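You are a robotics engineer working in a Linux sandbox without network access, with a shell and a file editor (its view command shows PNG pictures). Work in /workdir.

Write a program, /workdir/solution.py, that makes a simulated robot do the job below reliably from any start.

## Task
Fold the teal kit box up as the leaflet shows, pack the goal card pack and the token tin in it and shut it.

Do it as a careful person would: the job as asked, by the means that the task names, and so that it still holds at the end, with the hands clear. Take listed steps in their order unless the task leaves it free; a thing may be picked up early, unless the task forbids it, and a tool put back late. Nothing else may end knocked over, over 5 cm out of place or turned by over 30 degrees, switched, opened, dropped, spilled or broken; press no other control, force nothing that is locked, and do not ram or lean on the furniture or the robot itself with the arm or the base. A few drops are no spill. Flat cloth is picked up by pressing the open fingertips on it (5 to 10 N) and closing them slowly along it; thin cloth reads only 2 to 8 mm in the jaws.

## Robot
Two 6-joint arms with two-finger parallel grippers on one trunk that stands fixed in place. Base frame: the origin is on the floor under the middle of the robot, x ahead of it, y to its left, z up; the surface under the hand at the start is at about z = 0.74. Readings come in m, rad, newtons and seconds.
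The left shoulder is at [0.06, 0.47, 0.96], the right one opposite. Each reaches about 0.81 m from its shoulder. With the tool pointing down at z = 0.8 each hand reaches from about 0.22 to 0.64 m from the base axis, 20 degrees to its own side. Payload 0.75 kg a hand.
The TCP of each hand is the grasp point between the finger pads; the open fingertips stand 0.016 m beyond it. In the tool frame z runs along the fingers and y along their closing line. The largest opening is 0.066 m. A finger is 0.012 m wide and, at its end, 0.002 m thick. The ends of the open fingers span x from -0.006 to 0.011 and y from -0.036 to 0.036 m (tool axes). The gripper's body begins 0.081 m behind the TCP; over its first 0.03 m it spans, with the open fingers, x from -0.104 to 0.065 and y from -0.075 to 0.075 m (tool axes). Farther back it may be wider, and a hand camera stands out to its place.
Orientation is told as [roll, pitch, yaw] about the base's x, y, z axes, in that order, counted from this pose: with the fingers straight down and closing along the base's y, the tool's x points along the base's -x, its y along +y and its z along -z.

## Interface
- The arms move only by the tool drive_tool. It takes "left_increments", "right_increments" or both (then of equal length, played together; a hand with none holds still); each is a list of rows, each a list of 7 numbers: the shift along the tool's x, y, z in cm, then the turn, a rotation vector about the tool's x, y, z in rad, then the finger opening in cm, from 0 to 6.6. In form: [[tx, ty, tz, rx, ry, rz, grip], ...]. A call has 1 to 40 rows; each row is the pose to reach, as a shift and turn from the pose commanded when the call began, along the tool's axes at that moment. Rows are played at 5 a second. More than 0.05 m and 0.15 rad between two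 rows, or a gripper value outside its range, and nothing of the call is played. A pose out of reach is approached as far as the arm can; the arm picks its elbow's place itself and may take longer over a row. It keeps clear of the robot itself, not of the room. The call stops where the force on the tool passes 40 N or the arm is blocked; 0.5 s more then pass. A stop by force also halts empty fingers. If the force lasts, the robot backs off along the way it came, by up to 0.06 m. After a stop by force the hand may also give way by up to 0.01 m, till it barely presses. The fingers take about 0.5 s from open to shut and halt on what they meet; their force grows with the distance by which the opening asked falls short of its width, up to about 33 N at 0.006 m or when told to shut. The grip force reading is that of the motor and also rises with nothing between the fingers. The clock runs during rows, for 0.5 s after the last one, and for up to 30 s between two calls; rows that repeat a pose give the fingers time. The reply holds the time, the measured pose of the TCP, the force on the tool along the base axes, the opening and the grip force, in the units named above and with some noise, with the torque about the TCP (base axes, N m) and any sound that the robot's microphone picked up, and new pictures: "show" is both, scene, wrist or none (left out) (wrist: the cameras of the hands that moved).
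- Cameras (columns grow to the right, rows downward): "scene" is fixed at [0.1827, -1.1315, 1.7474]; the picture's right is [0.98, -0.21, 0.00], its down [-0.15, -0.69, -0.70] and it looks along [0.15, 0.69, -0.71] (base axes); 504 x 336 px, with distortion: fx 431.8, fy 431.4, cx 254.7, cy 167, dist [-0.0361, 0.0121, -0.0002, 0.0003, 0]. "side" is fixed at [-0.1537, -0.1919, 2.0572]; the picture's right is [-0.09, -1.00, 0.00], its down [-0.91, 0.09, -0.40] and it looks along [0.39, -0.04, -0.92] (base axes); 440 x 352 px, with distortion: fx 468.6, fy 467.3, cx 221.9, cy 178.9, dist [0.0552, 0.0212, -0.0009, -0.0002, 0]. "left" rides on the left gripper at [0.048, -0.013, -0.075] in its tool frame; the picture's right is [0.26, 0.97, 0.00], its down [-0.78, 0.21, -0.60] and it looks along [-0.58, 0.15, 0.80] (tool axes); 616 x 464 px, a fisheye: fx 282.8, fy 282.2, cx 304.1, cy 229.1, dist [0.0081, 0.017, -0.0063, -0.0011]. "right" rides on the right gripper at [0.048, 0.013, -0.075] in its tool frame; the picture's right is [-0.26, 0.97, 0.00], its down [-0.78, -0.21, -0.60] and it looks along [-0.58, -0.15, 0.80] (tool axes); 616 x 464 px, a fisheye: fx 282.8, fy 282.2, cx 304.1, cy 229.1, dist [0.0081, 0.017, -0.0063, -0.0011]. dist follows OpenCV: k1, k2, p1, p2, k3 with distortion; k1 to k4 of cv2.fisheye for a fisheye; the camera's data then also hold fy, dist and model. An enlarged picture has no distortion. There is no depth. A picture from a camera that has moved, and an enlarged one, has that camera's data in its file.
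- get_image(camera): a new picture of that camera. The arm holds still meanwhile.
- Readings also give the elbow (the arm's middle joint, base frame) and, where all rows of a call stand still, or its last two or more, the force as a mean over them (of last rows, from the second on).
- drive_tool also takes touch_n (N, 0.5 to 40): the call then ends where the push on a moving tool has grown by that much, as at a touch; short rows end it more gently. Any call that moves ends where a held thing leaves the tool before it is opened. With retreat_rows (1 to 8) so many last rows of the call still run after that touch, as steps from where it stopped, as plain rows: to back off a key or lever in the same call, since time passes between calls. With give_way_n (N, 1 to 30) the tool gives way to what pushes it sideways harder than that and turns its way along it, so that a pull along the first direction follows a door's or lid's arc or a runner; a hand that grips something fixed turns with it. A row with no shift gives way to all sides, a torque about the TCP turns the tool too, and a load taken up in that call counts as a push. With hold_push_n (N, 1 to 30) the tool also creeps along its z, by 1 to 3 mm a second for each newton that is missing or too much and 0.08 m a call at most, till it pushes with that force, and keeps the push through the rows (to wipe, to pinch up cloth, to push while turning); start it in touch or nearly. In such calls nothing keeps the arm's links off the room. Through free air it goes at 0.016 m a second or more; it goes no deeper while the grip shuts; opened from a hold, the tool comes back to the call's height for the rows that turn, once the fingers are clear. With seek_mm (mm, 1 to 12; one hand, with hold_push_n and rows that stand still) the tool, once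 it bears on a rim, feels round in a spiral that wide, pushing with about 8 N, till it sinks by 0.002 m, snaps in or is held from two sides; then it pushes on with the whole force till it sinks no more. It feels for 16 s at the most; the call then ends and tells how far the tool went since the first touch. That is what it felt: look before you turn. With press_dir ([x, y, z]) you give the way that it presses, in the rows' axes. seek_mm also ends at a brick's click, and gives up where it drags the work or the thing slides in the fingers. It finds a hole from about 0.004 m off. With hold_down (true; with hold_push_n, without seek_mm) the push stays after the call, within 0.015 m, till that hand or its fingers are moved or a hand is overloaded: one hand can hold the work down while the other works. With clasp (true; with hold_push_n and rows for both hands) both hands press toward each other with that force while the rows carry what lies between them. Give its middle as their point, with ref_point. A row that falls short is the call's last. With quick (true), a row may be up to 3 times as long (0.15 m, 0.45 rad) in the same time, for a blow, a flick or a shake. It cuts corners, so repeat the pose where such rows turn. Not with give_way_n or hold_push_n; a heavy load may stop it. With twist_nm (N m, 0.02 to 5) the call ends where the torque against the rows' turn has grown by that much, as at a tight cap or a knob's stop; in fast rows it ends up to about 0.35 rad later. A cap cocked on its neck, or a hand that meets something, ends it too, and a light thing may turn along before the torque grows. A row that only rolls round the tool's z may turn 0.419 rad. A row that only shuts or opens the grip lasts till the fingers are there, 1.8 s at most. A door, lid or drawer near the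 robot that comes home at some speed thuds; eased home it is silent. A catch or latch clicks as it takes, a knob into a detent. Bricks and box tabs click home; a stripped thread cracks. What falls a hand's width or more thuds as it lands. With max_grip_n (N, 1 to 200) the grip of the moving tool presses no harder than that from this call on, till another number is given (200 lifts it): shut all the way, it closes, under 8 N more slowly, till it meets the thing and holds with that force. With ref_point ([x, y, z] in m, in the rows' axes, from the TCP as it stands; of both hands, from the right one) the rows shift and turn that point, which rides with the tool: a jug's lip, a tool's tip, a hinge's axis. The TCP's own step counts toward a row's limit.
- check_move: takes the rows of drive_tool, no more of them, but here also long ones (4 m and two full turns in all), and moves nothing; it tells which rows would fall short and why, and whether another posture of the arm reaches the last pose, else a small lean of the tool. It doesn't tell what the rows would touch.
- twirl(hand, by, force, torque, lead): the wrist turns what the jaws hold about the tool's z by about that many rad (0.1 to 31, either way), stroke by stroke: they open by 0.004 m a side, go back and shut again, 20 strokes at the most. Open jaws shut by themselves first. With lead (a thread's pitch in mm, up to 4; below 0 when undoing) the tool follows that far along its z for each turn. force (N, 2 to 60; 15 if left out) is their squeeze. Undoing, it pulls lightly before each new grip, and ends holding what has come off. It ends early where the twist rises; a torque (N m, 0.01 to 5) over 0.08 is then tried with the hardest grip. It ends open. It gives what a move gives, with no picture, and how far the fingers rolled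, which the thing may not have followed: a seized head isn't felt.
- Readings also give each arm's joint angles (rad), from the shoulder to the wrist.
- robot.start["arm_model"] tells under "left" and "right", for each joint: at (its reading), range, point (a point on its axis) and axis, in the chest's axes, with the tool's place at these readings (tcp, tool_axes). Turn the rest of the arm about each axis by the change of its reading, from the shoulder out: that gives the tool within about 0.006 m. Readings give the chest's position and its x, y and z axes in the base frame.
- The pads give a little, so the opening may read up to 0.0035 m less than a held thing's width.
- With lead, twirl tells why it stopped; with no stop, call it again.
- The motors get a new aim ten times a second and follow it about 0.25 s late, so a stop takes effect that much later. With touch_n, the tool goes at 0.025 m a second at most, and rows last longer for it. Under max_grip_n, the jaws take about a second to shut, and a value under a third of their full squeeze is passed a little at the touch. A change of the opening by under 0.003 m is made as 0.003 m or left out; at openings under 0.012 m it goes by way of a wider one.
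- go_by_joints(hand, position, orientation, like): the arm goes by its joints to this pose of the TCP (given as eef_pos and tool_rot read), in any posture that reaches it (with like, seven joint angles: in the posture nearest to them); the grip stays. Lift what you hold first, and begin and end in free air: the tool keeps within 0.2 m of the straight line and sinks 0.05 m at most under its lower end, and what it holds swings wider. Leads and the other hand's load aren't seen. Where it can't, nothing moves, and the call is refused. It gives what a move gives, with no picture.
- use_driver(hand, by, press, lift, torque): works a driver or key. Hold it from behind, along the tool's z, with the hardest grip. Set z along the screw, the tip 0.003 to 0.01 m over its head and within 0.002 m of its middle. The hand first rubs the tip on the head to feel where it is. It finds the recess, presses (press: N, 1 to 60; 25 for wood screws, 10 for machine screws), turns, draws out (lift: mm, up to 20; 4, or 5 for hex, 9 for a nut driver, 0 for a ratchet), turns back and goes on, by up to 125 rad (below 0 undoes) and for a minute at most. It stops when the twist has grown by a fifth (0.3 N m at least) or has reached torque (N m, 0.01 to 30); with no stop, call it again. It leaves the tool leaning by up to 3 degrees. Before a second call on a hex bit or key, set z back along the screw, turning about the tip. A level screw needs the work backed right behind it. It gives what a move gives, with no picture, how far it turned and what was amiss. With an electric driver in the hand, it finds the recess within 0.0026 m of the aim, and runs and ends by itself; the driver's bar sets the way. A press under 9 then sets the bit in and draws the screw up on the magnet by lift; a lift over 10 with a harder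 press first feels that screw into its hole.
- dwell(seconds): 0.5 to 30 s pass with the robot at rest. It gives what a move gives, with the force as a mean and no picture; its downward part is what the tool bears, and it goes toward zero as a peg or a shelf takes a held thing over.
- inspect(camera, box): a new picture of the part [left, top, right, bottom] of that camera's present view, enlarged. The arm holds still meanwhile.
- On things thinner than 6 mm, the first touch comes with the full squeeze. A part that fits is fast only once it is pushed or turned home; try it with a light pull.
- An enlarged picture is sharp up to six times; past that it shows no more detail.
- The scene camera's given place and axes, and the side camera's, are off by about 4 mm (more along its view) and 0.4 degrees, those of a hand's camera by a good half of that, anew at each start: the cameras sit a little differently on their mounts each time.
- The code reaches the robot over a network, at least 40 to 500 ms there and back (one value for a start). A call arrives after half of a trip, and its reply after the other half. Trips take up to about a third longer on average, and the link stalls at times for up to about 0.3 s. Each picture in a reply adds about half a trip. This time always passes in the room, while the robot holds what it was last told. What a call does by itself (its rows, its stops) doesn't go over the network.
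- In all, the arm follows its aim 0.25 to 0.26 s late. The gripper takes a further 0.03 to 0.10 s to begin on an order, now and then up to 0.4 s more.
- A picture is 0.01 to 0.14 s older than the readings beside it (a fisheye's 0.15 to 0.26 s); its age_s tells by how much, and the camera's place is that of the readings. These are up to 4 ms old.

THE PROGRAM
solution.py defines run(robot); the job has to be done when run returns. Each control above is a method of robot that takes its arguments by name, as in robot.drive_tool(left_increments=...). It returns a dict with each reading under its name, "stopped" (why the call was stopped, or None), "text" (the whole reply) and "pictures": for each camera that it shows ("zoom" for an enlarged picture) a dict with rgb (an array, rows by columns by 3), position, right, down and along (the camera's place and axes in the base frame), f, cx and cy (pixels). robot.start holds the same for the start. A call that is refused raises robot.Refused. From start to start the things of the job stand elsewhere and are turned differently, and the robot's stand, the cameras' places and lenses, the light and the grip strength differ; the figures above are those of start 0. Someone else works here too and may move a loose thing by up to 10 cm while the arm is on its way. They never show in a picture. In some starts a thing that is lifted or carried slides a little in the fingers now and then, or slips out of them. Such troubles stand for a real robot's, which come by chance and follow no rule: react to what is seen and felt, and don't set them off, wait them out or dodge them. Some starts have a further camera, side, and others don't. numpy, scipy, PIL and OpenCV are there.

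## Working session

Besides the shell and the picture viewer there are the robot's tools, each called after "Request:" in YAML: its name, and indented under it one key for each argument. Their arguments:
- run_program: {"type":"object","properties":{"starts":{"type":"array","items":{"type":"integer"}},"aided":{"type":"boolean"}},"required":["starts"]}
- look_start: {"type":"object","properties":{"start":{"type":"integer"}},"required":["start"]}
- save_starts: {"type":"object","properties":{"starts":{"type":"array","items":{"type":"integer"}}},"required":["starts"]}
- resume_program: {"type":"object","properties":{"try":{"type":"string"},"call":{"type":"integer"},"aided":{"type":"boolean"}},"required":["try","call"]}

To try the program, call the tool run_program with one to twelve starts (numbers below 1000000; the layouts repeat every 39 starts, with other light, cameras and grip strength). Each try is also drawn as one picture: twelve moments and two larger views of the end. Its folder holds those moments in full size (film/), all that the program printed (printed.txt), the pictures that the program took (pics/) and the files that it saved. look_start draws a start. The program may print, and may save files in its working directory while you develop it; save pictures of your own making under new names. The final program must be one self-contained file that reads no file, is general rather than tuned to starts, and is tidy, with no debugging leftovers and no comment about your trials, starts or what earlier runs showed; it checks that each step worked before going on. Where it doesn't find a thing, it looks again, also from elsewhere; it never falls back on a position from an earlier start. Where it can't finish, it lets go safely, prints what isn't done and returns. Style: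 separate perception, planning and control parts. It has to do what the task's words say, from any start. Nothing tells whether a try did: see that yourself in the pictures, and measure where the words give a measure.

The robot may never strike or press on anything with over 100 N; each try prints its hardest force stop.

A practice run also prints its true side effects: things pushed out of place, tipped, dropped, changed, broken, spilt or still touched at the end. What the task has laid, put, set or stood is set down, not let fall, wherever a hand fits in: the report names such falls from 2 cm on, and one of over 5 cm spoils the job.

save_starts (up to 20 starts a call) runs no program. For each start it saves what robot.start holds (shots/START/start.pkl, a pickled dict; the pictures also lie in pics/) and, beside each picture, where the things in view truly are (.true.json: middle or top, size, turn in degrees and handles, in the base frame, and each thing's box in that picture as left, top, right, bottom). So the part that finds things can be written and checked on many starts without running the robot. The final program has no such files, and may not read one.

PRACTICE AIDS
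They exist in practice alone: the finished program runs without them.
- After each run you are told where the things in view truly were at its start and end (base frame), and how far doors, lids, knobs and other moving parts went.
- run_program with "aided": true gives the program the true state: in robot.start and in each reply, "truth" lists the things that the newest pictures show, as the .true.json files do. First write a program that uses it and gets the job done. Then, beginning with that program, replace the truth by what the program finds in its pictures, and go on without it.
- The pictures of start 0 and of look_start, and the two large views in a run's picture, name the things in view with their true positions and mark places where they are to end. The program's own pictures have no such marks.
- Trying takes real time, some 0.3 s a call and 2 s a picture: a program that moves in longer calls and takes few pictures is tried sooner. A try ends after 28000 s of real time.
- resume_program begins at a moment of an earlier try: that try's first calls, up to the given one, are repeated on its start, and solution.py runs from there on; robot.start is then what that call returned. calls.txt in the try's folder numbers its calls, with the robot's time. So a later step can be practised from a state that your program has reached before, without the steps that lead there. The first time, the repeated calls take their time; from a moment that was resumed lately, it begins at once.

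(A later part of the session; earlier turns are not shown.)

```bash
cd /workdir; ls; wc -l src/*.py; cat src/00_head.py src/10_models.py src/12_hand.py
```

```text
dev
pics
runs
shots
solution.py
src
start0
tools
view
   83 src/00_head.py
  264 src/10_models.py
   21 src/12_hand.py
   90 src/20_camera.py
  138 src/22_tracker.py
   42 src/24_calib.py
  101 src/26_scene.py
   67 src/30_mover.py
  306 src/32_steps.py
  128 src/33_stages.py
  287 src/34_planner.py
   30 src/36_views.py
  160 src/50_control.py
  184 src/60_job.py
 1901 total
"""Fold the teal kit box, pack the card pack and the token tin in it, and shut it.

Lengths are in mm, angles in degrees (joint angles in rad), forces in N.
Box frame: the origin lies on the table under the middle of the box floor, v points
to the lid, u to the far side (to the right, seen from the box's front) and z up.
"""
from collections import namedtuple
from functools import partial
from itertools import product

import cv2
import numpy as np
from scipy.ndimage import map_coordinates
from scipy.optimize import least_squares
from scipy.spatial import cKDTree
from scipy.spatial.transform import Rotation

LEFT, RIGHT = "left", "right"
HANDS = (LEFT, RIGHT)
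OTHER = {LEFT: RIGHT, RIGHT: LEFT}
DEG = np.pi / 180
TABLE = 740.0
UP = np.array([0.0, 0.0, 1.0])
TOOL_DOWN = np.diag([-1.0, 1.0, -1.0])


class Trouble(Exception):
    """A step did not work."""


class Stopped(Trouble):
    """The robot ended a move early."""


def vec(*values):
    return np.array(values, float)


def sin(degrees):
    return np.sin(degrees * DEG)


def cos(degrees):
    return np.cos(degrees * DEG)


def wrap(degrees, period=360):
    return (degrees + period / 2) % period - period / 2


def rotation(vector):
    return cv2.Rodrigues(np.array(vector, float))[0]


def rotation_vector(matrix):
    return Rotation.from_matrix(matrix).as_rotvec()


def about(axis, degrees):
    """Rotation about the x (0), y (1) or z (2) axis; an array of angles gives a stack."""
    c, s = cos(np.asarray(degrees, float)), sin(np.asarray(degrees, float))
    i, j = (axis + 1) % 3, (axis + 2) % 3
    matrix = np.zeros(c.shape + (3, 3))
    matrix[..., axis, axis] = 1
    matrix[..., i, i] = matrix[..., j, j] = c
    matrix[..., j, i], matrix[..., i, j] = s, -s
    return matrix


def attitude(heading=0, pitch=0, roll=0):
    """Tool axes: pitch points the fingers along the heading, roll to its left."""
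    return about(2, heading) @ about(0, roll) @ about(1, -pitch) @ TOOL_DOWN


def leaning(heading, by, toward):
    """Tool axes with the wrist leant by an angle toward a compass direction."""
    return rotation(vec(-sin(toward), cos(toward), 0) * by * DEG) @ attitude(heading)


def length(vectors):
    return np.linalg.norm(vectors, axis=-1)


# ======================================================================================
# Models: the box, the things to pack, the arms and the grippers
# ======================================================================================

CARD = 2.7
MID = CARD / 2
FLOOR_U, FLOOR_V, WALL, WALL_TOP = 84.0, 71.6, 43.1, 6.7
EAR_V, WING_U, LID_V, FLAP_V = 68.2, 79.6, 114.7, 247.6
SIDE_NAME = {1: "far", -1: "near"}
END_NAME = {1: "back", -1: "front"}

Panel = namedtuple("Panel", "parent hinge outward outline")


def make_panels():
    """The flat blank, parents first; outlines run counter-clockwise."""
    def mirrored(points):
        return [(-u, v) for u, v in points[::-1]]

    def both(points):
        return points + mirrored(points)

    panels = {
        "floor": Panel(None, None, None, both([(84, -71.6), (84, 71.6)])),
        "front wall": Panel("floor", (0, -71.6), (0, -1), both([(84, -114.7), (84, -71.6)])),
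        "wall top": Panel("front wall", (0, -114.7), (0, -1), both([(81.5, -121.4), (81.5, -114.7)])),
        "inner wall": Panel("wall top", (0, -121.4), (0, -1), both(
            [(28, -162), (30, -164.7), (61, -164.7), (63, -162), (78.5, -162), (81.5, -121.4)])),
        "back wall": Panel("floor", (0, 71.6), (0, 1), both([(84, 71.6), (84, 114.7)])),
        "lid": Panel("back wall", (0, 114.7), (0, 1), both([(79.7, 114.7), (79.7, 247.6)])),
        "flap": Panel("lid", (0, 247.6), (0, 1), both([(74.5, 247.6), (63, 282)])),
    }
    for s, name in SIDE_NAME.items():
        placed = list if s > 0 else mirrored
        side = name + " side"
        panels[side] = Panel("floor", (84 * s, 0), (s, 0), placed(
            [(84, -68.2), (127.2, -68.2), (127.2, 68.2), (84, 68.2)]))
        panels[name + " front ear"] = Panel(side, (0, -68.2), (0, -1), placed(
            [(86.8, -123.5), (115, -123.5), (125, -107), (125, -68.2), (86.8, -68.2)]))
        panels[name + " back ear"] = Panel(side, (0, 68.2), (0, 1), placed(
            [(86.8, 68.2), (125, 68.2), (125, 100), (115, 117.5), (86.8, 117.5)]))
        panels[name + " wing"] = Panel("lid", (79.6 * s, 0), (s, 0), placed(
            [(79.6, 120.5), (88, 123), (98, 131), (108, 144), (114.5, 158), (114.5, 227), (79.6, 240.5)]))
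    return panels


PANELS = make_panels()
NAMES = list(PANELS)
HINGES = NAMES[1:]


def chain(name):
    """The hinges between the floor and a panel."""
    return [] if name == "floor" else chain(PANELS[name].parent) + [name]


def hull_lines(outline):
    """Outward normals and offsets of an outline's convex hull."""
    hull = cv2.convexHull(np.array(outline, np.float32))[:, 0].astype(float)
    edge = np.roll(hull, -1, 0) - hull
    normal = np.c_[edge[:, 1], -edge[:, 0]] / length(edge)[:, None]
    return normal, (hull * normal).sum(1)


HULLS = [hull_lines(panel.outline) for panel in PANELS.values()]
CARRIES = np.array([[hinge in chain(name) for hinge in HINGES] for name in NAMES])


def outside_by(index, points):
    """How far points of a panel's plane lie outside its outline."""
    normal, offset = HULLS[index]
    return (points[..., :2] @ normal.T - offset).max(-1)


def crease_at(index, point):
    """The hinge on which a point of a panel's outline lies, or -1 on a cut edge."""
    for other, name in enumerate(NAMES):
        joined = PANELS[name].parent == NAMES[index] or PANELS[NAMES[index]].parent == name
        if joined and outside_by(other, point) < 0.5:
            return max(index, other) - 1
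    return -1


def sample_panels(edge_step=4.0, face_step=13.0):
    """Rows of (panel, u, v, du, dv, hinge) along the outlines and of (panel, u, v) on the faces."""
    edges, faces = [], []
    for index, panel in enumerate(PANELS.values()):
        outline = np.array(panel.outline, float)
        for a, b in zip(outline, np.roll(outline, -1, 0)):
            count = int(length(b - a) / edge_step)
            for i in range(count):
                point = a + (b - a) * (i + 0.5) / count
                edges.append((index, *point, *(b - a) / length(b - a), crease_at(index, point)))
        low, high = outline.min(0) + 3, outline.max(0) - 3
        grid = product(*(np.linspace(a, b, int((b - a) / face_step) + 2) for a, b in zip(low, high)))
        faces += [(index, *point) for point in grid if outside_by(index, np.array(point)) < -2.9]
    return np.array(edges), np.array(faces)


EDGE_SAMPLES, FACE_SAMPLES = sample_panels()


class Placed:
    """Something with a frame on the table, at a place (x, y, yaw)."""

    place = None

    @property
    def origin(self):
        return vec(*self.place[:2], TABLE)

    @property
    def axes(self):
        return about(2, self.place[2])

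    def to_base(self, points):
        return np.asarray(points, float) @ self.axes.T + self.origin

    def to_own(self, points):
        return (np.asarray(points, float) - self.origin) @ self.axes


class Box(Placed):
    """Place and hinge angles of the box."""

    def __init__(self, state=()):
        self.state = np.zeros(3 + len(HINGES))
        self.state[:len(state)] = state
        self.place = self.state[:3]

    def __getitem__(self, hinge):
        return self.state[3 + HINGES.index(hinge)]

    def folded(self, angles):
        box = Box(self.state)
        for hinge, angle in angles.items():
            box.state[3 + HINGES.index(hinge)] = angle
        return box

    def moved(self, place):
        return Box(np.r_[place, self.state[3:]])

    def outline(self):
        return self.points(EDGE_SAMPLES)

    def frames(self):
        """For each panel, the turn and shift from the flat blank to the base frame."""
        frames = {"floor": (self.axes, self.origin)}
        for name, angle in zip(HINGES, self.state[3:]):
            parent, hinge, outward, _ = PANELS[name]
            turn, shift = frames[parent]
            fold = rotation(vec(outward[1], -outward[0], 0) * angle * DEG)
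            pivot = vec(*hinge, MID)
            frames[name] = turn @ fold, shift + turn @ (pivot - fold @ pivot)
        return tuple(map(np.array, zip(*frames.values())))

    def points(self, samples=FACE_SAMPLES):
        """Samples in the middle of the card, in the base frame."""
        turns, shifts = self.frames()
        index = samples[:, 0].astype(int)
        flat = np.c_[samples[:, 1:3], np.full(len(samples), MID)]
        return np.einsum("nij,nj->ni", turns[index], flat) + shifts[index]


THING_HEIGHT = 19.0
PLATE_EDGE, PLATE_HEIGHTS = 170.0, (50.0, 93.0)
TABLE_DEPTH = 490.0
LEAFLET_SLOPE, LEAFLET_HEIGHT = 0.73, 265.0


def outside(*gaps):
    """Distance from a region, given how far a point lies beyond each of its faces."""
    gaps = np.broadcast_arrays(*gaps)
    return np.sqrt(sum(np.maximum(gap, 0) ** 2 for gap in gaps)) + np.minimum(np.maximum.reduce(gaps), 0)


class Room(namedtuple("Room", "far end leaflet_foot leaflet_edge")):
    """The table's far edge (x) and left end (y), and the foot (x) and left edge (y) of the leaning leaflet."""

    def clearance(self, points):
        """How much room points in the base frame have to spare."""
        x, y, z = points[..., 0], points[..., 1], points[..., 2] - TABLE
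        plate = outside(x - PLATE_EDGE, z - PLATE_HEIGHTS[1], PLATE_HEIGHTS[0] - z) - 20
        wall = self.far - x - np.where(z < 160, 15, 60)
        slope = (self.leaflet_foot + LEAFLET_SLOPE * z - x) / np.hypot(1, LEAFLET_SLOPE)
        leaflet = outside(slope, y - self.leaflet_edge, z - LEAFLET_HEIGHT) - 12
        table = np.where(z < -4, y - self.end - 8, np.inf)
        return np.minimum(np.minimum(plate, wall), np.minimum(leaflet, table))

    def support(self, points):
        """How far points lie inside the table's outline."""
        return np.minimum(self.end - points[..., 1], points[..., 0] - (self.far - TABLE_DEPTH))


class Thing(Placed):
    """A flat thing with rounded corners, lying at some height; it is gripped across its own x axis."""

    def __init__(self, name, half, rounding, place=(0, 0, 0), base=0.0):
        self.name, self.half, self.rounding, self.place, self.base = name, vec(*half), rounding, vec(*place), base
        self.round = rounding == max(half)

    def moved(self, place, base=None):
        return Thing(self.name, self.half, self.rounding, place, self.base if base is None else base)

    def distance(self, points):
        own = self.to_own(points)
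        gaps = np.abs(own[..., :2]) - self.half + self.rounding
        return outside(outside(gaps[..., 0], gaps[..., 1]) - self.rounding, own[..., 2] - self.base - THING_HEIGHT)

    def rim(self, inset=0.0, count=48):
        """Points round the top face in its own frame."""
        angles = np.arange(count) * 360 / count
        rays = np.c_[cos(angles), sin(angles)]
        reach = self.half[0] - inset if self.round else 1 / np.abs(rays / (self.half - inset)).max(1)[:, None]
        return np.c_[rays * reach, np.full(count, self.base + THING_HEIGHT)]

    def outline(self):
        return self.to_base(np.vstack([self.rim(), self.rim() - THING_HEIGHT * UP]))


PACK = Thing("goal card pack", (28, 43), 0)
TIN = Thing("token tin", (27, 27), 27)


UPPER_ARM, FOREARM, HAND_LENGTH = np.hypot(59.5, 300.0), 300.0, 199.8
ELBOW_OFFSET = np.arctan2(59.5, 300.0)
JOINT_RANGE = np.array([(-175, 175), (-104, 70), (2, 178), (-175, 175), (-105, 126), (-175, 175)]) * DEG
JOINT_AXES = ((2, -1), (1, 1), (1, 1), (2, -1), (1, 1), (2, -1))
LINKS = np.array([(0, 0, 0), (59.5, 0, 300), (0, 0, 200), (0, 0, 100), (0, 0, 105), (0, 0, 94.8)])
SHOULDER = {LEFT: vec(60, 470, 960), RIGHT: vec(60, -470, 960)}


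def forward(hand, joints):
    """TCP, tool axes, and a point on and the direction of each joint's axis."""
    point, axes, pivots, directions = SHOULDER[hand], np.eye(3), [], []
    for (axis, sign), link, angle in zip(JOINT_AXES, LINKS, joints):
        pivots.append(point)
        directions.append(sign * axes[:, axis])
        axes = axes @ about(axis, sign * angle / DEG)
        point = point + axes @ link
    return point, axes, np.array(pivots), np.array(directions)


def inverse(hand, tcp, axes):
    """Joint angles (elbow up, wrist unflipped) for one pose or a stack of poses."""
    wrist = tcp - HAND_LENGTH * axes[..., 2] - SHOULDER[hand]
    out, height = np.hypot(wrist[..., 0], wrist[..., 1]), wrist[..., 2]
    bend = np.arccos(np.clip((out ** 2 + height ** 2 - UPPER_ARM ** 2 - FOREARM ** 2)
                             / (2 * UPPER_ARM * FOREARM), -1, 1))
    waist = -np.arctan2(wrist[..., 1], wrist[..., 0])
    upper = np.arctan2(out, height) - np.arctan2(FOREARM * np.sin(bend), UPPER_ARM + FOREARM * np.cos(bend))
    rest = about(1, -(upper + bend) / DEG) @ about(2, waist / DEG) @ axes
    return np.stack([waist, upper - ELBOW_OFFSET, bend + ELBOW_OFFSET,
                     -np.arctan2(rest[..., 1, 2], rest[..., 0, 2]),
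                     np.arccos(np.clip(rest[..., 2, 2], -1, 1)),
                     -np.arctan2(rest[..., 2, 1], -rest[..., 2, 0])], -1)


def tool_pose(reply, hand):
    """The TCP and the tool axes as a reply reads them."""
    axes = Rotation.from_euler("xyz", reply[hand + "_tool_rot"]).as_matrix() @ TOOL_DOWN
    return 1000 * np.array(reply[hand + "_eef_pos"]), axes


OPEN = 66.0


def frustum(first, second):
    """Corners of two rectangles (x0, x1, y0, y1, z) in tool axes."""
    return np.array([(x, y, z) for x0, x1, y0, y1, z in (first, second) for x in (x0, x1) for y in (y0, y1)], float)


FINGER = frustum((-3, 9, 0, 2, 16), (-26, 30, 6, 25, -48))
GRIPPER_BODY = np.vstack([
    frustum((-15, 21, -75, 75, -74), (-15, 21, -75, 75, -98)),
    frustum((43, 65, -24, 24, -70), (20, 65, -24, 24, -92)),
    frustum((-110, -95, -25, 25, -97), (-110, -40, -25, 25, -137)),
    frustum((-33, 33, -33, 33, -150), (-33, 33, -33, 33, -220))])


def fingers(opening):
    """Corner points of the two fingers in tool axes."""
    return [(FINGER + vec(0, opening / 2, 0)) * (1, s, 1) for s in (1, -1)]
```

```bash
cd /workdir; cat src/30_mover.py src/32_steps.py
```

```text
# ======================================================================================
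# Planning: waypoints
# ======================================================================================

TIP = vec(3, 0, 16)
FREE = (0, 0, 0)

Pose = namedtuple("Pose", "tcp axes grip force point")
Pose.__doc__ = "A hand's pose in the base frame, its opening, and the force that a point of it exerts."

Way = namedtuple("Way", "at axes point grip force step turn rows", defaults=(None,) * 5 + (20, 0.11, 1))
Way.__doc__ = """A waypoint in the box frame: the tool's point goes to a place with given axes, opening and force.
What is left out stays as it is; step (mm) and turn (rad) limit one row."""


class Mover:
    """Turns waypoints into rows of poses."""

    def __init__(self):
        self.work = Box()
        self.pose = {hand: Pose(np.zeros(3), TOOL_DOWN, OPEN, np.zeros(3), TIP) for hand in HANDS}

    def goal(self, pose, way):
        point = pose.point if way.point is None else vec(*way.point)
        axes = pose.axes if way.axes is None else self.work.axes @ way.axes
        at = pose.tcp + pose.axes @ point if way.at is None else self.work.to_base(way.at)
        force = pose.force if way.force is None else self.work.axes @ vec(*way.force)
        return Pose(at - axes @ point, axes, pose.grip if way.grip is None else way.grip, force, point)

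    def legs(self, hand, ways):
        """Start, goal and number of rows for each waypoint."""
        pose, legs = self.pose[hand], []
        for way in ways:
            goal = self.goal(pose, way)
            shift = goal.tcp - pose.tcp + (goal.axes - pose.axes) @ goal.point
            size = max(way.rows, length(shift) / way.step, length((goal.force - pose.force) * (1, 1, 0.5)) / 3.5,
                       length(rotation_vector(pose.axes.T @ goal.axes)) / way.turn)
            legs.append((pose, goal, int(np.ceil(size - 1e-6))))
            pose = goal
        return legs

    @staticmethod
    def between(start, goal, share):
        axes = start.axes @ rotation(rotation_vector(start.axes.T @ goal.axes) * share)
        at = (1 - share) * (start.tcp + start.axes @ goal.point) + share * (goal.tcp + goal.axes @ goal.point)
        return goal._replace(tcp=at - axes @ goal.point, axes=axes, force=start.force + (goal.force - start.force) * share)

    def move(self, **ways):
        """Move one hand or both; lists of equal length keep in step. Options of drive_tool may come along."""
        options = {key: ways.pop(key) for key in list(ways) if key not in HANDS}
        legs = {hand: self.legs(hand, ways[hand]) for hand in ways}
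        counts = {hand: [leg[2] for leg in legs[hand]] for hand in ways}
        if len(ways) == 2 and len(legs[LEFT]) == len(legs[RIGHT]):
            counts = dict.fromkeys(HANDS, np.maximum(*counts.values()))
        self.play({hand: [self.between(start, goal, (i + 1) / count)
                          for (start, goal, _), count in zip(legs[hand], counts[hand]) for i in range(count)]
                   for hand in ways}, **options)

    def go(self, hand, *ways, **options):
        self.move(**{hand: ways}, **options)

    def aim(self, hand):
        """Where the hand's working point is meant to be, in the box frame."""
        pose = self.pose[hand]
        return self.work.to_own(pose.tcp + pose.axes @ pose.point)


# ======================================================================================
# Planning: the hands' moves for each fold
# ======================================================================================

PRESS = 15.0
SHUT = 0.0
HEEL, TOE = (9, 0, 16), (-3, 0, 16)     # the fingertips' edges that touch first when the tool is pitched
ROLLED = 57                             # the most that a hand can roll with a fingertip on the table


def springy(angle):
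    """The part of a first fold that springs back."""
    return min(angle, 22.5 + 0.325 * (angle - 22.5))


def direction(degrees, s=1):
    """A direction in the v-z plane, counted from the v axis (s = 1) or from its opposite (s = -1)."""
    return vec(0, s * cos(degrees), sin(degrees))


class Crease(namedtuple("Crease", "pivot flat raised radius offset stiffness rest lowest")):
    """A panel that a fingertip pushes round its crease, from the direction flat toward raised.

    The fingertip stays at a radius from the crease and an offset behind the panel.
    """

    def axes(self, angle):
        flat, raised = vec(*self.flat), vec(*self.raised)
        return np.array([cos(angle) * flat + sin(angle) * raised, cos(angle) * raised - sin(angle) * flat,
                         np.cross(flat, raised)])

    def at(self, angle):
        point = self.pivot + vec(self.radius, -self.offset, 0) @ self.axes(angle)
        return np.maximum(point, (-np.inf, -np.inf, self.lowest))

    def force(self, angle):
        return vec(0, self.stiffness * np.clip(angle - self.rest, 0, springy(angle)) / self.radius, 0)


def press_on(spot, force=PRESS):
    return [Way(spot + 28 * UP, step=14), Way(spot + 8 * UP, step=10), Way(spot, step=3), Way(force=-force * UP)]


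def lift_off(spot, height=90):
    return [Way(force=FREE), Way(spot + 25 * UP, step=10), Way(spot + height * UP)]


def bracing(force):
    """For the hand that holds the box down while the other one pushes with a force."""
    return Way(force=(-force[0] / 2, -force[1] / 2, -PRESS))


def capped(vector, limit):
    return vector * min(1, limit / (length(vector) + 1e-9))


def swing(hands, hand, crease, angles, limit=6, posture=lambda angle: None):
    """Push a panel through the angles, adding the force that turns out to be missing. Returns the last force."""
    extra = np.zeros(3)
    for angle in angles:
        force = (crease.force(angle) + extra) @ crease.axes(angle)
        hands.move(**{hand: [Way(crease.at(angle), posture(angle), force=force, step=3.5)],
                      OTHER[hand]: [bracing(force)]})
        if hands.tip(OTHER[hand])[2] > hands.aim(OTHER[hand])[2] + 8:
            raise Trouble("the box is lifting the hand that holds it down")
        extra = capped(extra + 0.7 * crease.axes(angle) @ hands.missing(hand), limit)
    return force @ crease.axes(angles[-1]).T


def overfold(hands, hand, crease, first, peak, back, limit=6, posture=lambda angle: None):
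    """Bend a crease so far that it stays where it should, and let it spring back."""
    first = max(first, crease.rest - 15)
    force = swing(hands, hand, crease, [*np.linspace(first, peak, int((peak - first) / 16) + 2), peak], limit, posture)
    angles = np.linspace(peak, back, 4)[1:]
    forces = [share * force @ crease.axes(angle) for angle, share in zip(angles, (0.5, 0.2, 0))]
    hands.move(**{hand: [Way(crease.at(a), posture(a), force=f, step=5) for a, f in zip(angles, forces)],
                  OTHER[hand]: [bracing(f) for f in forces]})


def strain(hands, steps, limit):
    """Take both hands through pairs of waypoints, adding the forces that turn out to be missing."""
    extra = {hand: np.zeros(3) for hand in HANDS}
    for ways in steps:
        hands.move(**{hand: [way._replace(force=way.force + extra[hand])] for hand, way in ways.items()})
        for hand, way in ways.items():
            if way.at is not None:
                extra[hand] = capped(extra[hand] + 0.65 * hands.missing(hand), limit)


def on_lid(u, radius, angle):
    return vec(u, LID_V, 2) + radius * direction(angle)


def crease_lid(hands, peak):
    """Lift the lid by its flap, beyond the table's end, while the back wall is held down."""
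    u, spot = 30, vec(-55, 98, 2)

    def arc(first, last, count, step):
        return [Way(on_lid(u, 147, angle) - 5 * UP, step=step) for angle in np.linspace(first, last, count)]

    hands.approach(left=Way((u, 305, 110), attitude(0, 0, -55), (3, 33, 16), OPEN),
                   right=Way(spot + (0, -30, 80), attitude(90, 42), HEEL, SHUT))
    hands.move(left=[Way((u, 305, 40)), Way((u, 300, -14), step=8), Way((u, 262, -14), step=8)],
               right=press_on(spot, 14))
    hands.go(LEFT, *arc(0, peak, 13, 10), Way(), *arc(peak, 25, 7, 14), Way((u, 305, 70), step=12))
    hands.move(left=[Way((u, 305, 150))], right=lift_off(spot))


OVER_LID = Way((0, 140, 110), attitude(-90, 5), TIP, SHUT)


def reach_under(hands, panel, ways):
    """Get the right hand's lower finger under a panel. Pressing the creased lid down tips the blank up for that."""
    if hands.work[panel] < 28:
        hands.go(LEFT, Way(on_lid(0, 40, 50), step=15), *[Way(on_lid(0, 40, a), step=5) for a in (35, 20, 7)],
                 Way(force=-2 * UP))
    hands.go(RIGHT, *ways)
    if hands.work[panel] < 28:
        hands.go(LEFT, Way(force=FREE), *[Way(on_lid(0, 40, a), step=5) for a in (25, 45)], Way((0, 140, 75), step=15))


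def fold_side(hands, s, peak):
    name, v, spot = SIDE_NAME[s] + " side", -58, vec(-30 * s, 10, 2)
    hands.approach(left=OVER_LID, right=Way((143 * s, v - 36, 110), attitude(27 * s, 0, ROLLED), (3, -35, 4), OPEN))
    reach_under(hands, name, [Way((143 * s, v - 36, 30), step=15), Way((142 * s, v - 34, 11), step=8),
                              Way((122 * s, v, 8), step=8)])
    hands.go(LEFT, Way(spot + 65 * UP, attitude(-90, 20), HEEL, OPEN), *press_on(spot))
    crease = Crease((FLOOR_U * s, v, MID), (s, 0, 0), UP, 32, 9.35, 3.6, hands.work[name], 8)
    overfold(hands, RIGHT, crease, 30, peak, 80)
    hands.move(left=lift_off(spot), right=[Way((125 * s, v, 40), step=6), Way((125 * s, v, 110))])


def fold_ear(hands, s, f, peak):
    """Push the front (f = -1) or back (f = 1) ear of a side round, while the other hand holds the opposite wall."""
    hand, name = (LEFT if f > 0 else RIGHT), f"{SIDE_NAME[s]} {END_NAME[f]} ear"
    side, spot = min(hands.work[SIDE_NAME[s] + " side"], 88), vec(0, -92 * f, 2)
    inward = vec(-s * sin(side), 0, cos(side))
    pivot = vec(FLOOR_U * s, EAR_V * f, MID) + 17 * vec(s * cos(side), 0, sin(side))
    crease = Crease(pivot, (0, f, 0), inward, 35, 8, 1.1, hands.work[name], 10)

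    def posture(angle):
        lean = vec(-s * np.clip((angle - 90) / 3, 0, 20), 16 * f)
        return leaning(0, length(lean), np.arctan2(lean[1], lean[0]) / DEG)

    first = max(crease.rest - 25, 0)
    entry = crease._replace(offset=24).at(first)
    hands.approach(**{hand: Way(entry + 90 * UP, posture(0), (3, 0, 14), SHUT),
                      OTHER[hand]: Way(spot + 90 * UP, attitude(90 * f, 20), HEEL, OPEN)})
    hands.move(**{hand: [Way(entry + 40 * UP), Way(entry, step=10)], OTHER[hand]: press_on(spot)})
    overfold(hands, hand, crease, first + 20, peak, 70, 3, posture)
    clear = crease._replace(offset=16).at(65)
    hands.move(**{hand: [Way(clear, step=6), Way(clear + 90 * UP, step=15)], OTHER[hand]: lift_off(spot)})


def on_inner_wall(wall, top, inner, radius):
    """A point in the inner wall at given hinge angles, and the direction in which folding moves it."""
    point = vec(0, -FLOOR_V, MID) + WALL * direction(wall, -1) + WALL_TOP * direction(wall + top, -1)
    return point + radius * direction(wall + top + inner, -1), direction(wall + top + inner + 90, -1)


def crease_inner_wall(hands):
    """Pinch the inner wall and turn it up, so that it will lean inward once the front wall stands."""
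    pinch = vec(0, -141, 28)

    def turned(wall, top, inner, share=1.0):
        return Way(on_inner_wall(wall, top, inner, 19.6)[0], attitude(0, 0, 90 - wall - top - inner), TIP,
                   force=-2.8 * share * UP, step=4, turn=0.1)

    hands.approach(left=OVER_LID, right=Way((0, -205, 80), attitude(0, 0, ROLLED), (3, -33, 16), OPEN))
    reach_under(hands, "front wall", [Way((0, -200, 38), step=12), Way(pinch, step=10)])
    hands.move(left=[Way((0, 170, 130))],
               right=[*[Way(pinch, point=(3, -w / 2, 16), grip=w) for w in (55, 44, 33, 22, 12)],
                      Way(pinch, point=(3, -1, 16), grip=SHUT, rows=4)])
    hands.go(RIGHT, turned(8, 16, 28), turned(3, 20, 50), turned(2, 22, 75), turned(2, 22, 95), Way(rows=2),
             turned(2, 12, 75, 0.5), turned(2, 4, 52, 0), Way(grip=30, rows=3))
    hands.go(RIGHT, Way(hands.aim(RIGHT) + (0, -25, 40), step=10), Way(hands.aim(RIGHT) + (0, -40, 80)))


def lock_front(hands):
    """Raise the front wall, roll the inner wall down over the ears and press its tabs home."""
    u, spot, radius, low = 20, vec(35, 30, 2), 29, 20
    hands.approach(left=OVER_LID, right=Way((u, -175, 90), attitude(0, 0, ROLLED), (3, -33, 16), OPEN))
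    reach_under(hands, "front wall", [Way((u, -175, 60)), Way((u, -98, 18), step=10)])
    hands.go(LEFT, Way(spot + 80 * UP, leaning(-80, 26, 80), TIP, SHUT), *press_on(spot))
    wall = Crease((u, -FLOOR_V, MID), (0, -1, 0), UP, 30, 2, 3.4, hands.work["front wall"], 5)
    swing(hands, RIGHT, wall, (45, 60, 75, 88), 3)

    def rolled(top, inner, height, slack=0):
        point, push = on_inner_wall(90, top, inner, radius)
        outer, point = vec(u, -FLOOR_V - MID, height), point - MID * push + (u, 0, 0)
        span = point - outer
        way = Way(outer, attitude(0, 0, min(np.arctan2(span[2], span[1]) / DEG, ROLLED)),
                  (3, -(length(span) + slack) / 2, 16), length(span) + slack, (0, 4, -2), 4, 0.1)
        return {RIGHT: way, LEFT: bracing(way.force)}

    strain(hands, [rolled(0, 50, 30, 14), rolled(0, 60, 28), rolled(5, 80, 24), rolled(15, 100, low),
                   rolled(30, 112, low), rolled(45, 118, low), rolled(55, 120, low)], 3)
    hands.go(RIGHT, Way(grip=SHUT, rows=4))
    ridge = vec(-60, -67.5, 47)
    hands.go(LEFT, *lift_off(spot, 60), Way((-20, 60, 100)), Way(ridge + 40 * UP, leaning(0, 25, 110)))
    hands.go(LEFT, Way(ridge + 8 * UP, step=8), Way(ridge, step=2), Way(force=-15 * UP))
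    for _ in range(2):
        hands.go(RIGHT, Way(grip=12, rows=4))
        hands.go(RIGHT, Way(grip=SHUT, rows=4))
    hands.go(RIGHT, Way(force=FREE), Way(grip=30, rows=3))
    hands.go(LEFT, *lift_off(ridge, 45), Way((-40, 60, 110)))
    hands.go(RIGHT, Way(hands.aim(RIGHT) + 80 * UP, step=12))


ABOVE_LID = (150, 95)


def hold_lid(hands, u):
    hands.go(RIGHT, Way(on_lid(u, 52, 40), step=12), *[Way(on_lid(u, 52, a), step=5) for a in (28, 14, 0)],
             Way(force=-PRESS * UP))


def free_lid(hands, u):
    hands.go(RIGHT, Way(force=FREE), *[Way(on_lid(u, 52, a), step=5) for a in (14, 28, 45)],
             Way((u, *ABOVE_LID), step=12))


def fold_wing(hands, s, peak):
    name, v = SIDE_NAME[s] + " wing", 218
    hands.approach(left=Way((126 * s, v + 50, 140), attitude(-22 * s, 0, -ROLLED), (3, 30, 4), 56),
                   right=Way((0, *ABOVE_LID), attitude(0, 0, 20), TIP, SHUT))
    hands.go(LEFT, Way((128 * s, v + 50, 55), step=15), Way((124 * s, v + 30, 35), step=10), Way((109 * s, v, 11), step=8))
    hold_lid(hands, 0)
    overfold(hands, LEFT, Crease((WING_U * s, v, MID), (s, 0, 0), UP, 26, 9.35, 3.2, hands.work[name], 8), 30, peak, 95)
    hands.move(left=[Way((100 * s, v, 60), step=6), Way((100 * s, v + 30, 130))], right=[bracing(FREE)])
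    free_lid(hands, 0)


def fold_flap(hands, peak):
    u, held = 35, -45
    hands.approach(left=Way((u, 320, 130), attitude(0, 0, -ROLLED), (3, 34, 15), OPEN),
                   right=Way((held, *ABOVE_LID), attitude(0, 0, 20), TIP, SHUT))
    hands.go(LEFT, Way((u, 330, 45), step=15), Way((u, 274, 10), step=8))
    hold_lid(hands, held)
    overfold(hands, LEFT, Crease((u, FLAP_V, MID), (0, 1, 0), UP, 26, 2.35, 3.2, hands.work["flap"], 2), 35, peak, 60)
    hands.move(left=[Way((u, 285, 45), step=6), Way((u, 300, 130))], right=[bracing(FREE)])
    free_lid(hands, held)


FRONT_RIDGE = vec(0, -69, 46)
OVER_RIDGE = Way(FRONT_RIDGE + (0, -10, 70), attitude(-90, -40), TOE, OPEN)


def behind_lid(wall, lid, radius, offset=2.5):
    """A point behind the lid at given hinge angles, and the direction in which shutting moves it."""
    push = direction(wall + lid + 90)
    return vec(0, FLOOR_V, MID) + WALL * direction(wall) + radius * direction(wall + lid) - offset * push, push


def raise_back_wall(hands):
    """Slide the fingertips down behind the lid and push the back wall upright."""
    hands.approach(left=Way((0, 310, 130), attitude(-90, 49), TOE, SHUT), right=OVER_RIDGE)
    hands.move(left=[Way((0, 290, 35), step=15), Way((0, 215, 20), step=8)], right=press_on(FRONT_RIDGE, 14))
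    hands.go(LEFT, *[Way(behind_lid(wall, lid, 100)[0], step=8) for wall, lid in ((0, 24), (3, 37), (5, 50), (7, 58))],
             Way(behind_lid(7, 58, 60)[0], step=8), Way(behind_lid(7, 58, 30)[0], force=(0, -2, 0), step=6),
             Way((0, 116, 10), force=(0, -3, 0), step=4))

    def pushed(angle, radius=33, share=1.0):
        push = direction(angle + 90)
        force = share * (3.4 * springy(angle) / radius * push - (0, 1.5 * (angle < 40), 0))
        return Way(vec(0, FLOOR_V, MID) + radius * direction(angle) - (6 - angle / 18) * push, force=force, step=4)

    ways = [pushed(22, 38), pushed(34, 35), pushed(50), pushed(70), pushed(90), pushed(93)]
    strain(hands, [{LEFT: way, RIGHT: bracing(way.force)} for way in ways], 5)
    hands.move(left=[pushed(80, share=0.6), pushed(60, share=0.2), pushed(40, share=0), Way((0, 150, 35))],
               right=[bracing(FREE)])
    hands.move(left=[Way((0, 230, 90)), Way((0, 250, 200))], right=lift_off(FRONT_RIDGE, 70))


def spanning(lid, force):
    """The left hand with its lower finger behind the upright back wall and its upper one on the lid."""
    points = np.array([behind_lid(90, lid, radius, 2.35)[0] for radius in np.linspace(40, 66, 261)])
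    back = FLOOR_V + MID - points[:, 1]
    down = np.sqrt(np.maximum((OPEN + 1) ** 2 - back ** 2, 0))
    i = np.abs(points[:, 2] - down - (24 + 0.4 * (90 - lid))).argmin()
    return Way(points[i], attitude(0, 0, -np.arctan2(down[i], back[i]) / DEG), force=vec(*force), step=3, turn=0.06)


def shut_lid(hands):
    """Bring the lid over, bend the flap in behind the front wall and press the lid home."""
    def pushed(wall, lid, roll):
        point, push = behind_lid(wall, lid, 58, 2.35)
        return Way(point, attitude(0, 0, -roll), force=3.4 * max(lid - 33, 0) / 58 * push, step=5)

    hands.approach(left=Way((0, 240, 200), attitude(0, 0, -48), (3, -34, 16), OPEN), right=OVER_RIDGE)
    hands.move(left=[Way((0, 200, 120)), Way((0, 160, 100))], right=press_on(FRONT_RIDGE, 14))
    hands.go(LEFT, pushed(35, 28, 48), pushed(48, 33, 48), pushed(60, 38, 46), pushed(75, 44, 42), pushed(85, 50, 38),
             pushed(90, 56, 35), spanning(62, (0, -1.5, -1.6)))
    hands.move(left=[Way(force=-1.6 * UP)], right=[Way(force=FREE)])
    hands.go(RIGHT, Way((0, -84, 52), step=6), Way((0, -95, 70), attitude(-90, -25), step=8))
    tucks = [(62, -76, 68, 0, 1.6), (62, -69, 63, 1.5, 1.6), (62, -62, 59, 2.8, 1.6), (62, -57, 56, 3.2, 1.6),
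             (62, -57, 56, 3.2, 1.6), (67, -56, 51, 3.5, 3), (72, -56, 50, 3.5, 7), (77, -57, 50, 4, 9), (81, -61, 50, 3, 10)]
    strain(hands, [{LEFT: spanning(lid, (0, -push, -weight)),
                    RIGHT: Way((0, v, z), force=vec(0, push, 0.2 * weight * (lid > 62)), step=3)}
                   for lid, v, z, push, weight in tucks], 4)
    hands.move(left=[spanning(86, (0, 0, -10))], right=[Way((0, -75, 53), force=FREE, step=4)])
    edge = vec(0, -45, 46)
    hands.go(RIGHT, Way((0, -75, 85), step=8), Way(edge + 39 * UP, step=8), Way(edge, step=4), Way(force=-6 * UP))
    start = hands.aim(LEFT)
    hands.go(LEFT, Way(force=FREE), Way(start + (0, 10, 25), step=4), Way(start + (0, 90, 120)))
    hands.go(RIGHT, Way(force=FREE), Way(edge + 14 * UP, step=2), Way(edge + 54 * UP, step=8), Way((0, -120, 130)))
```

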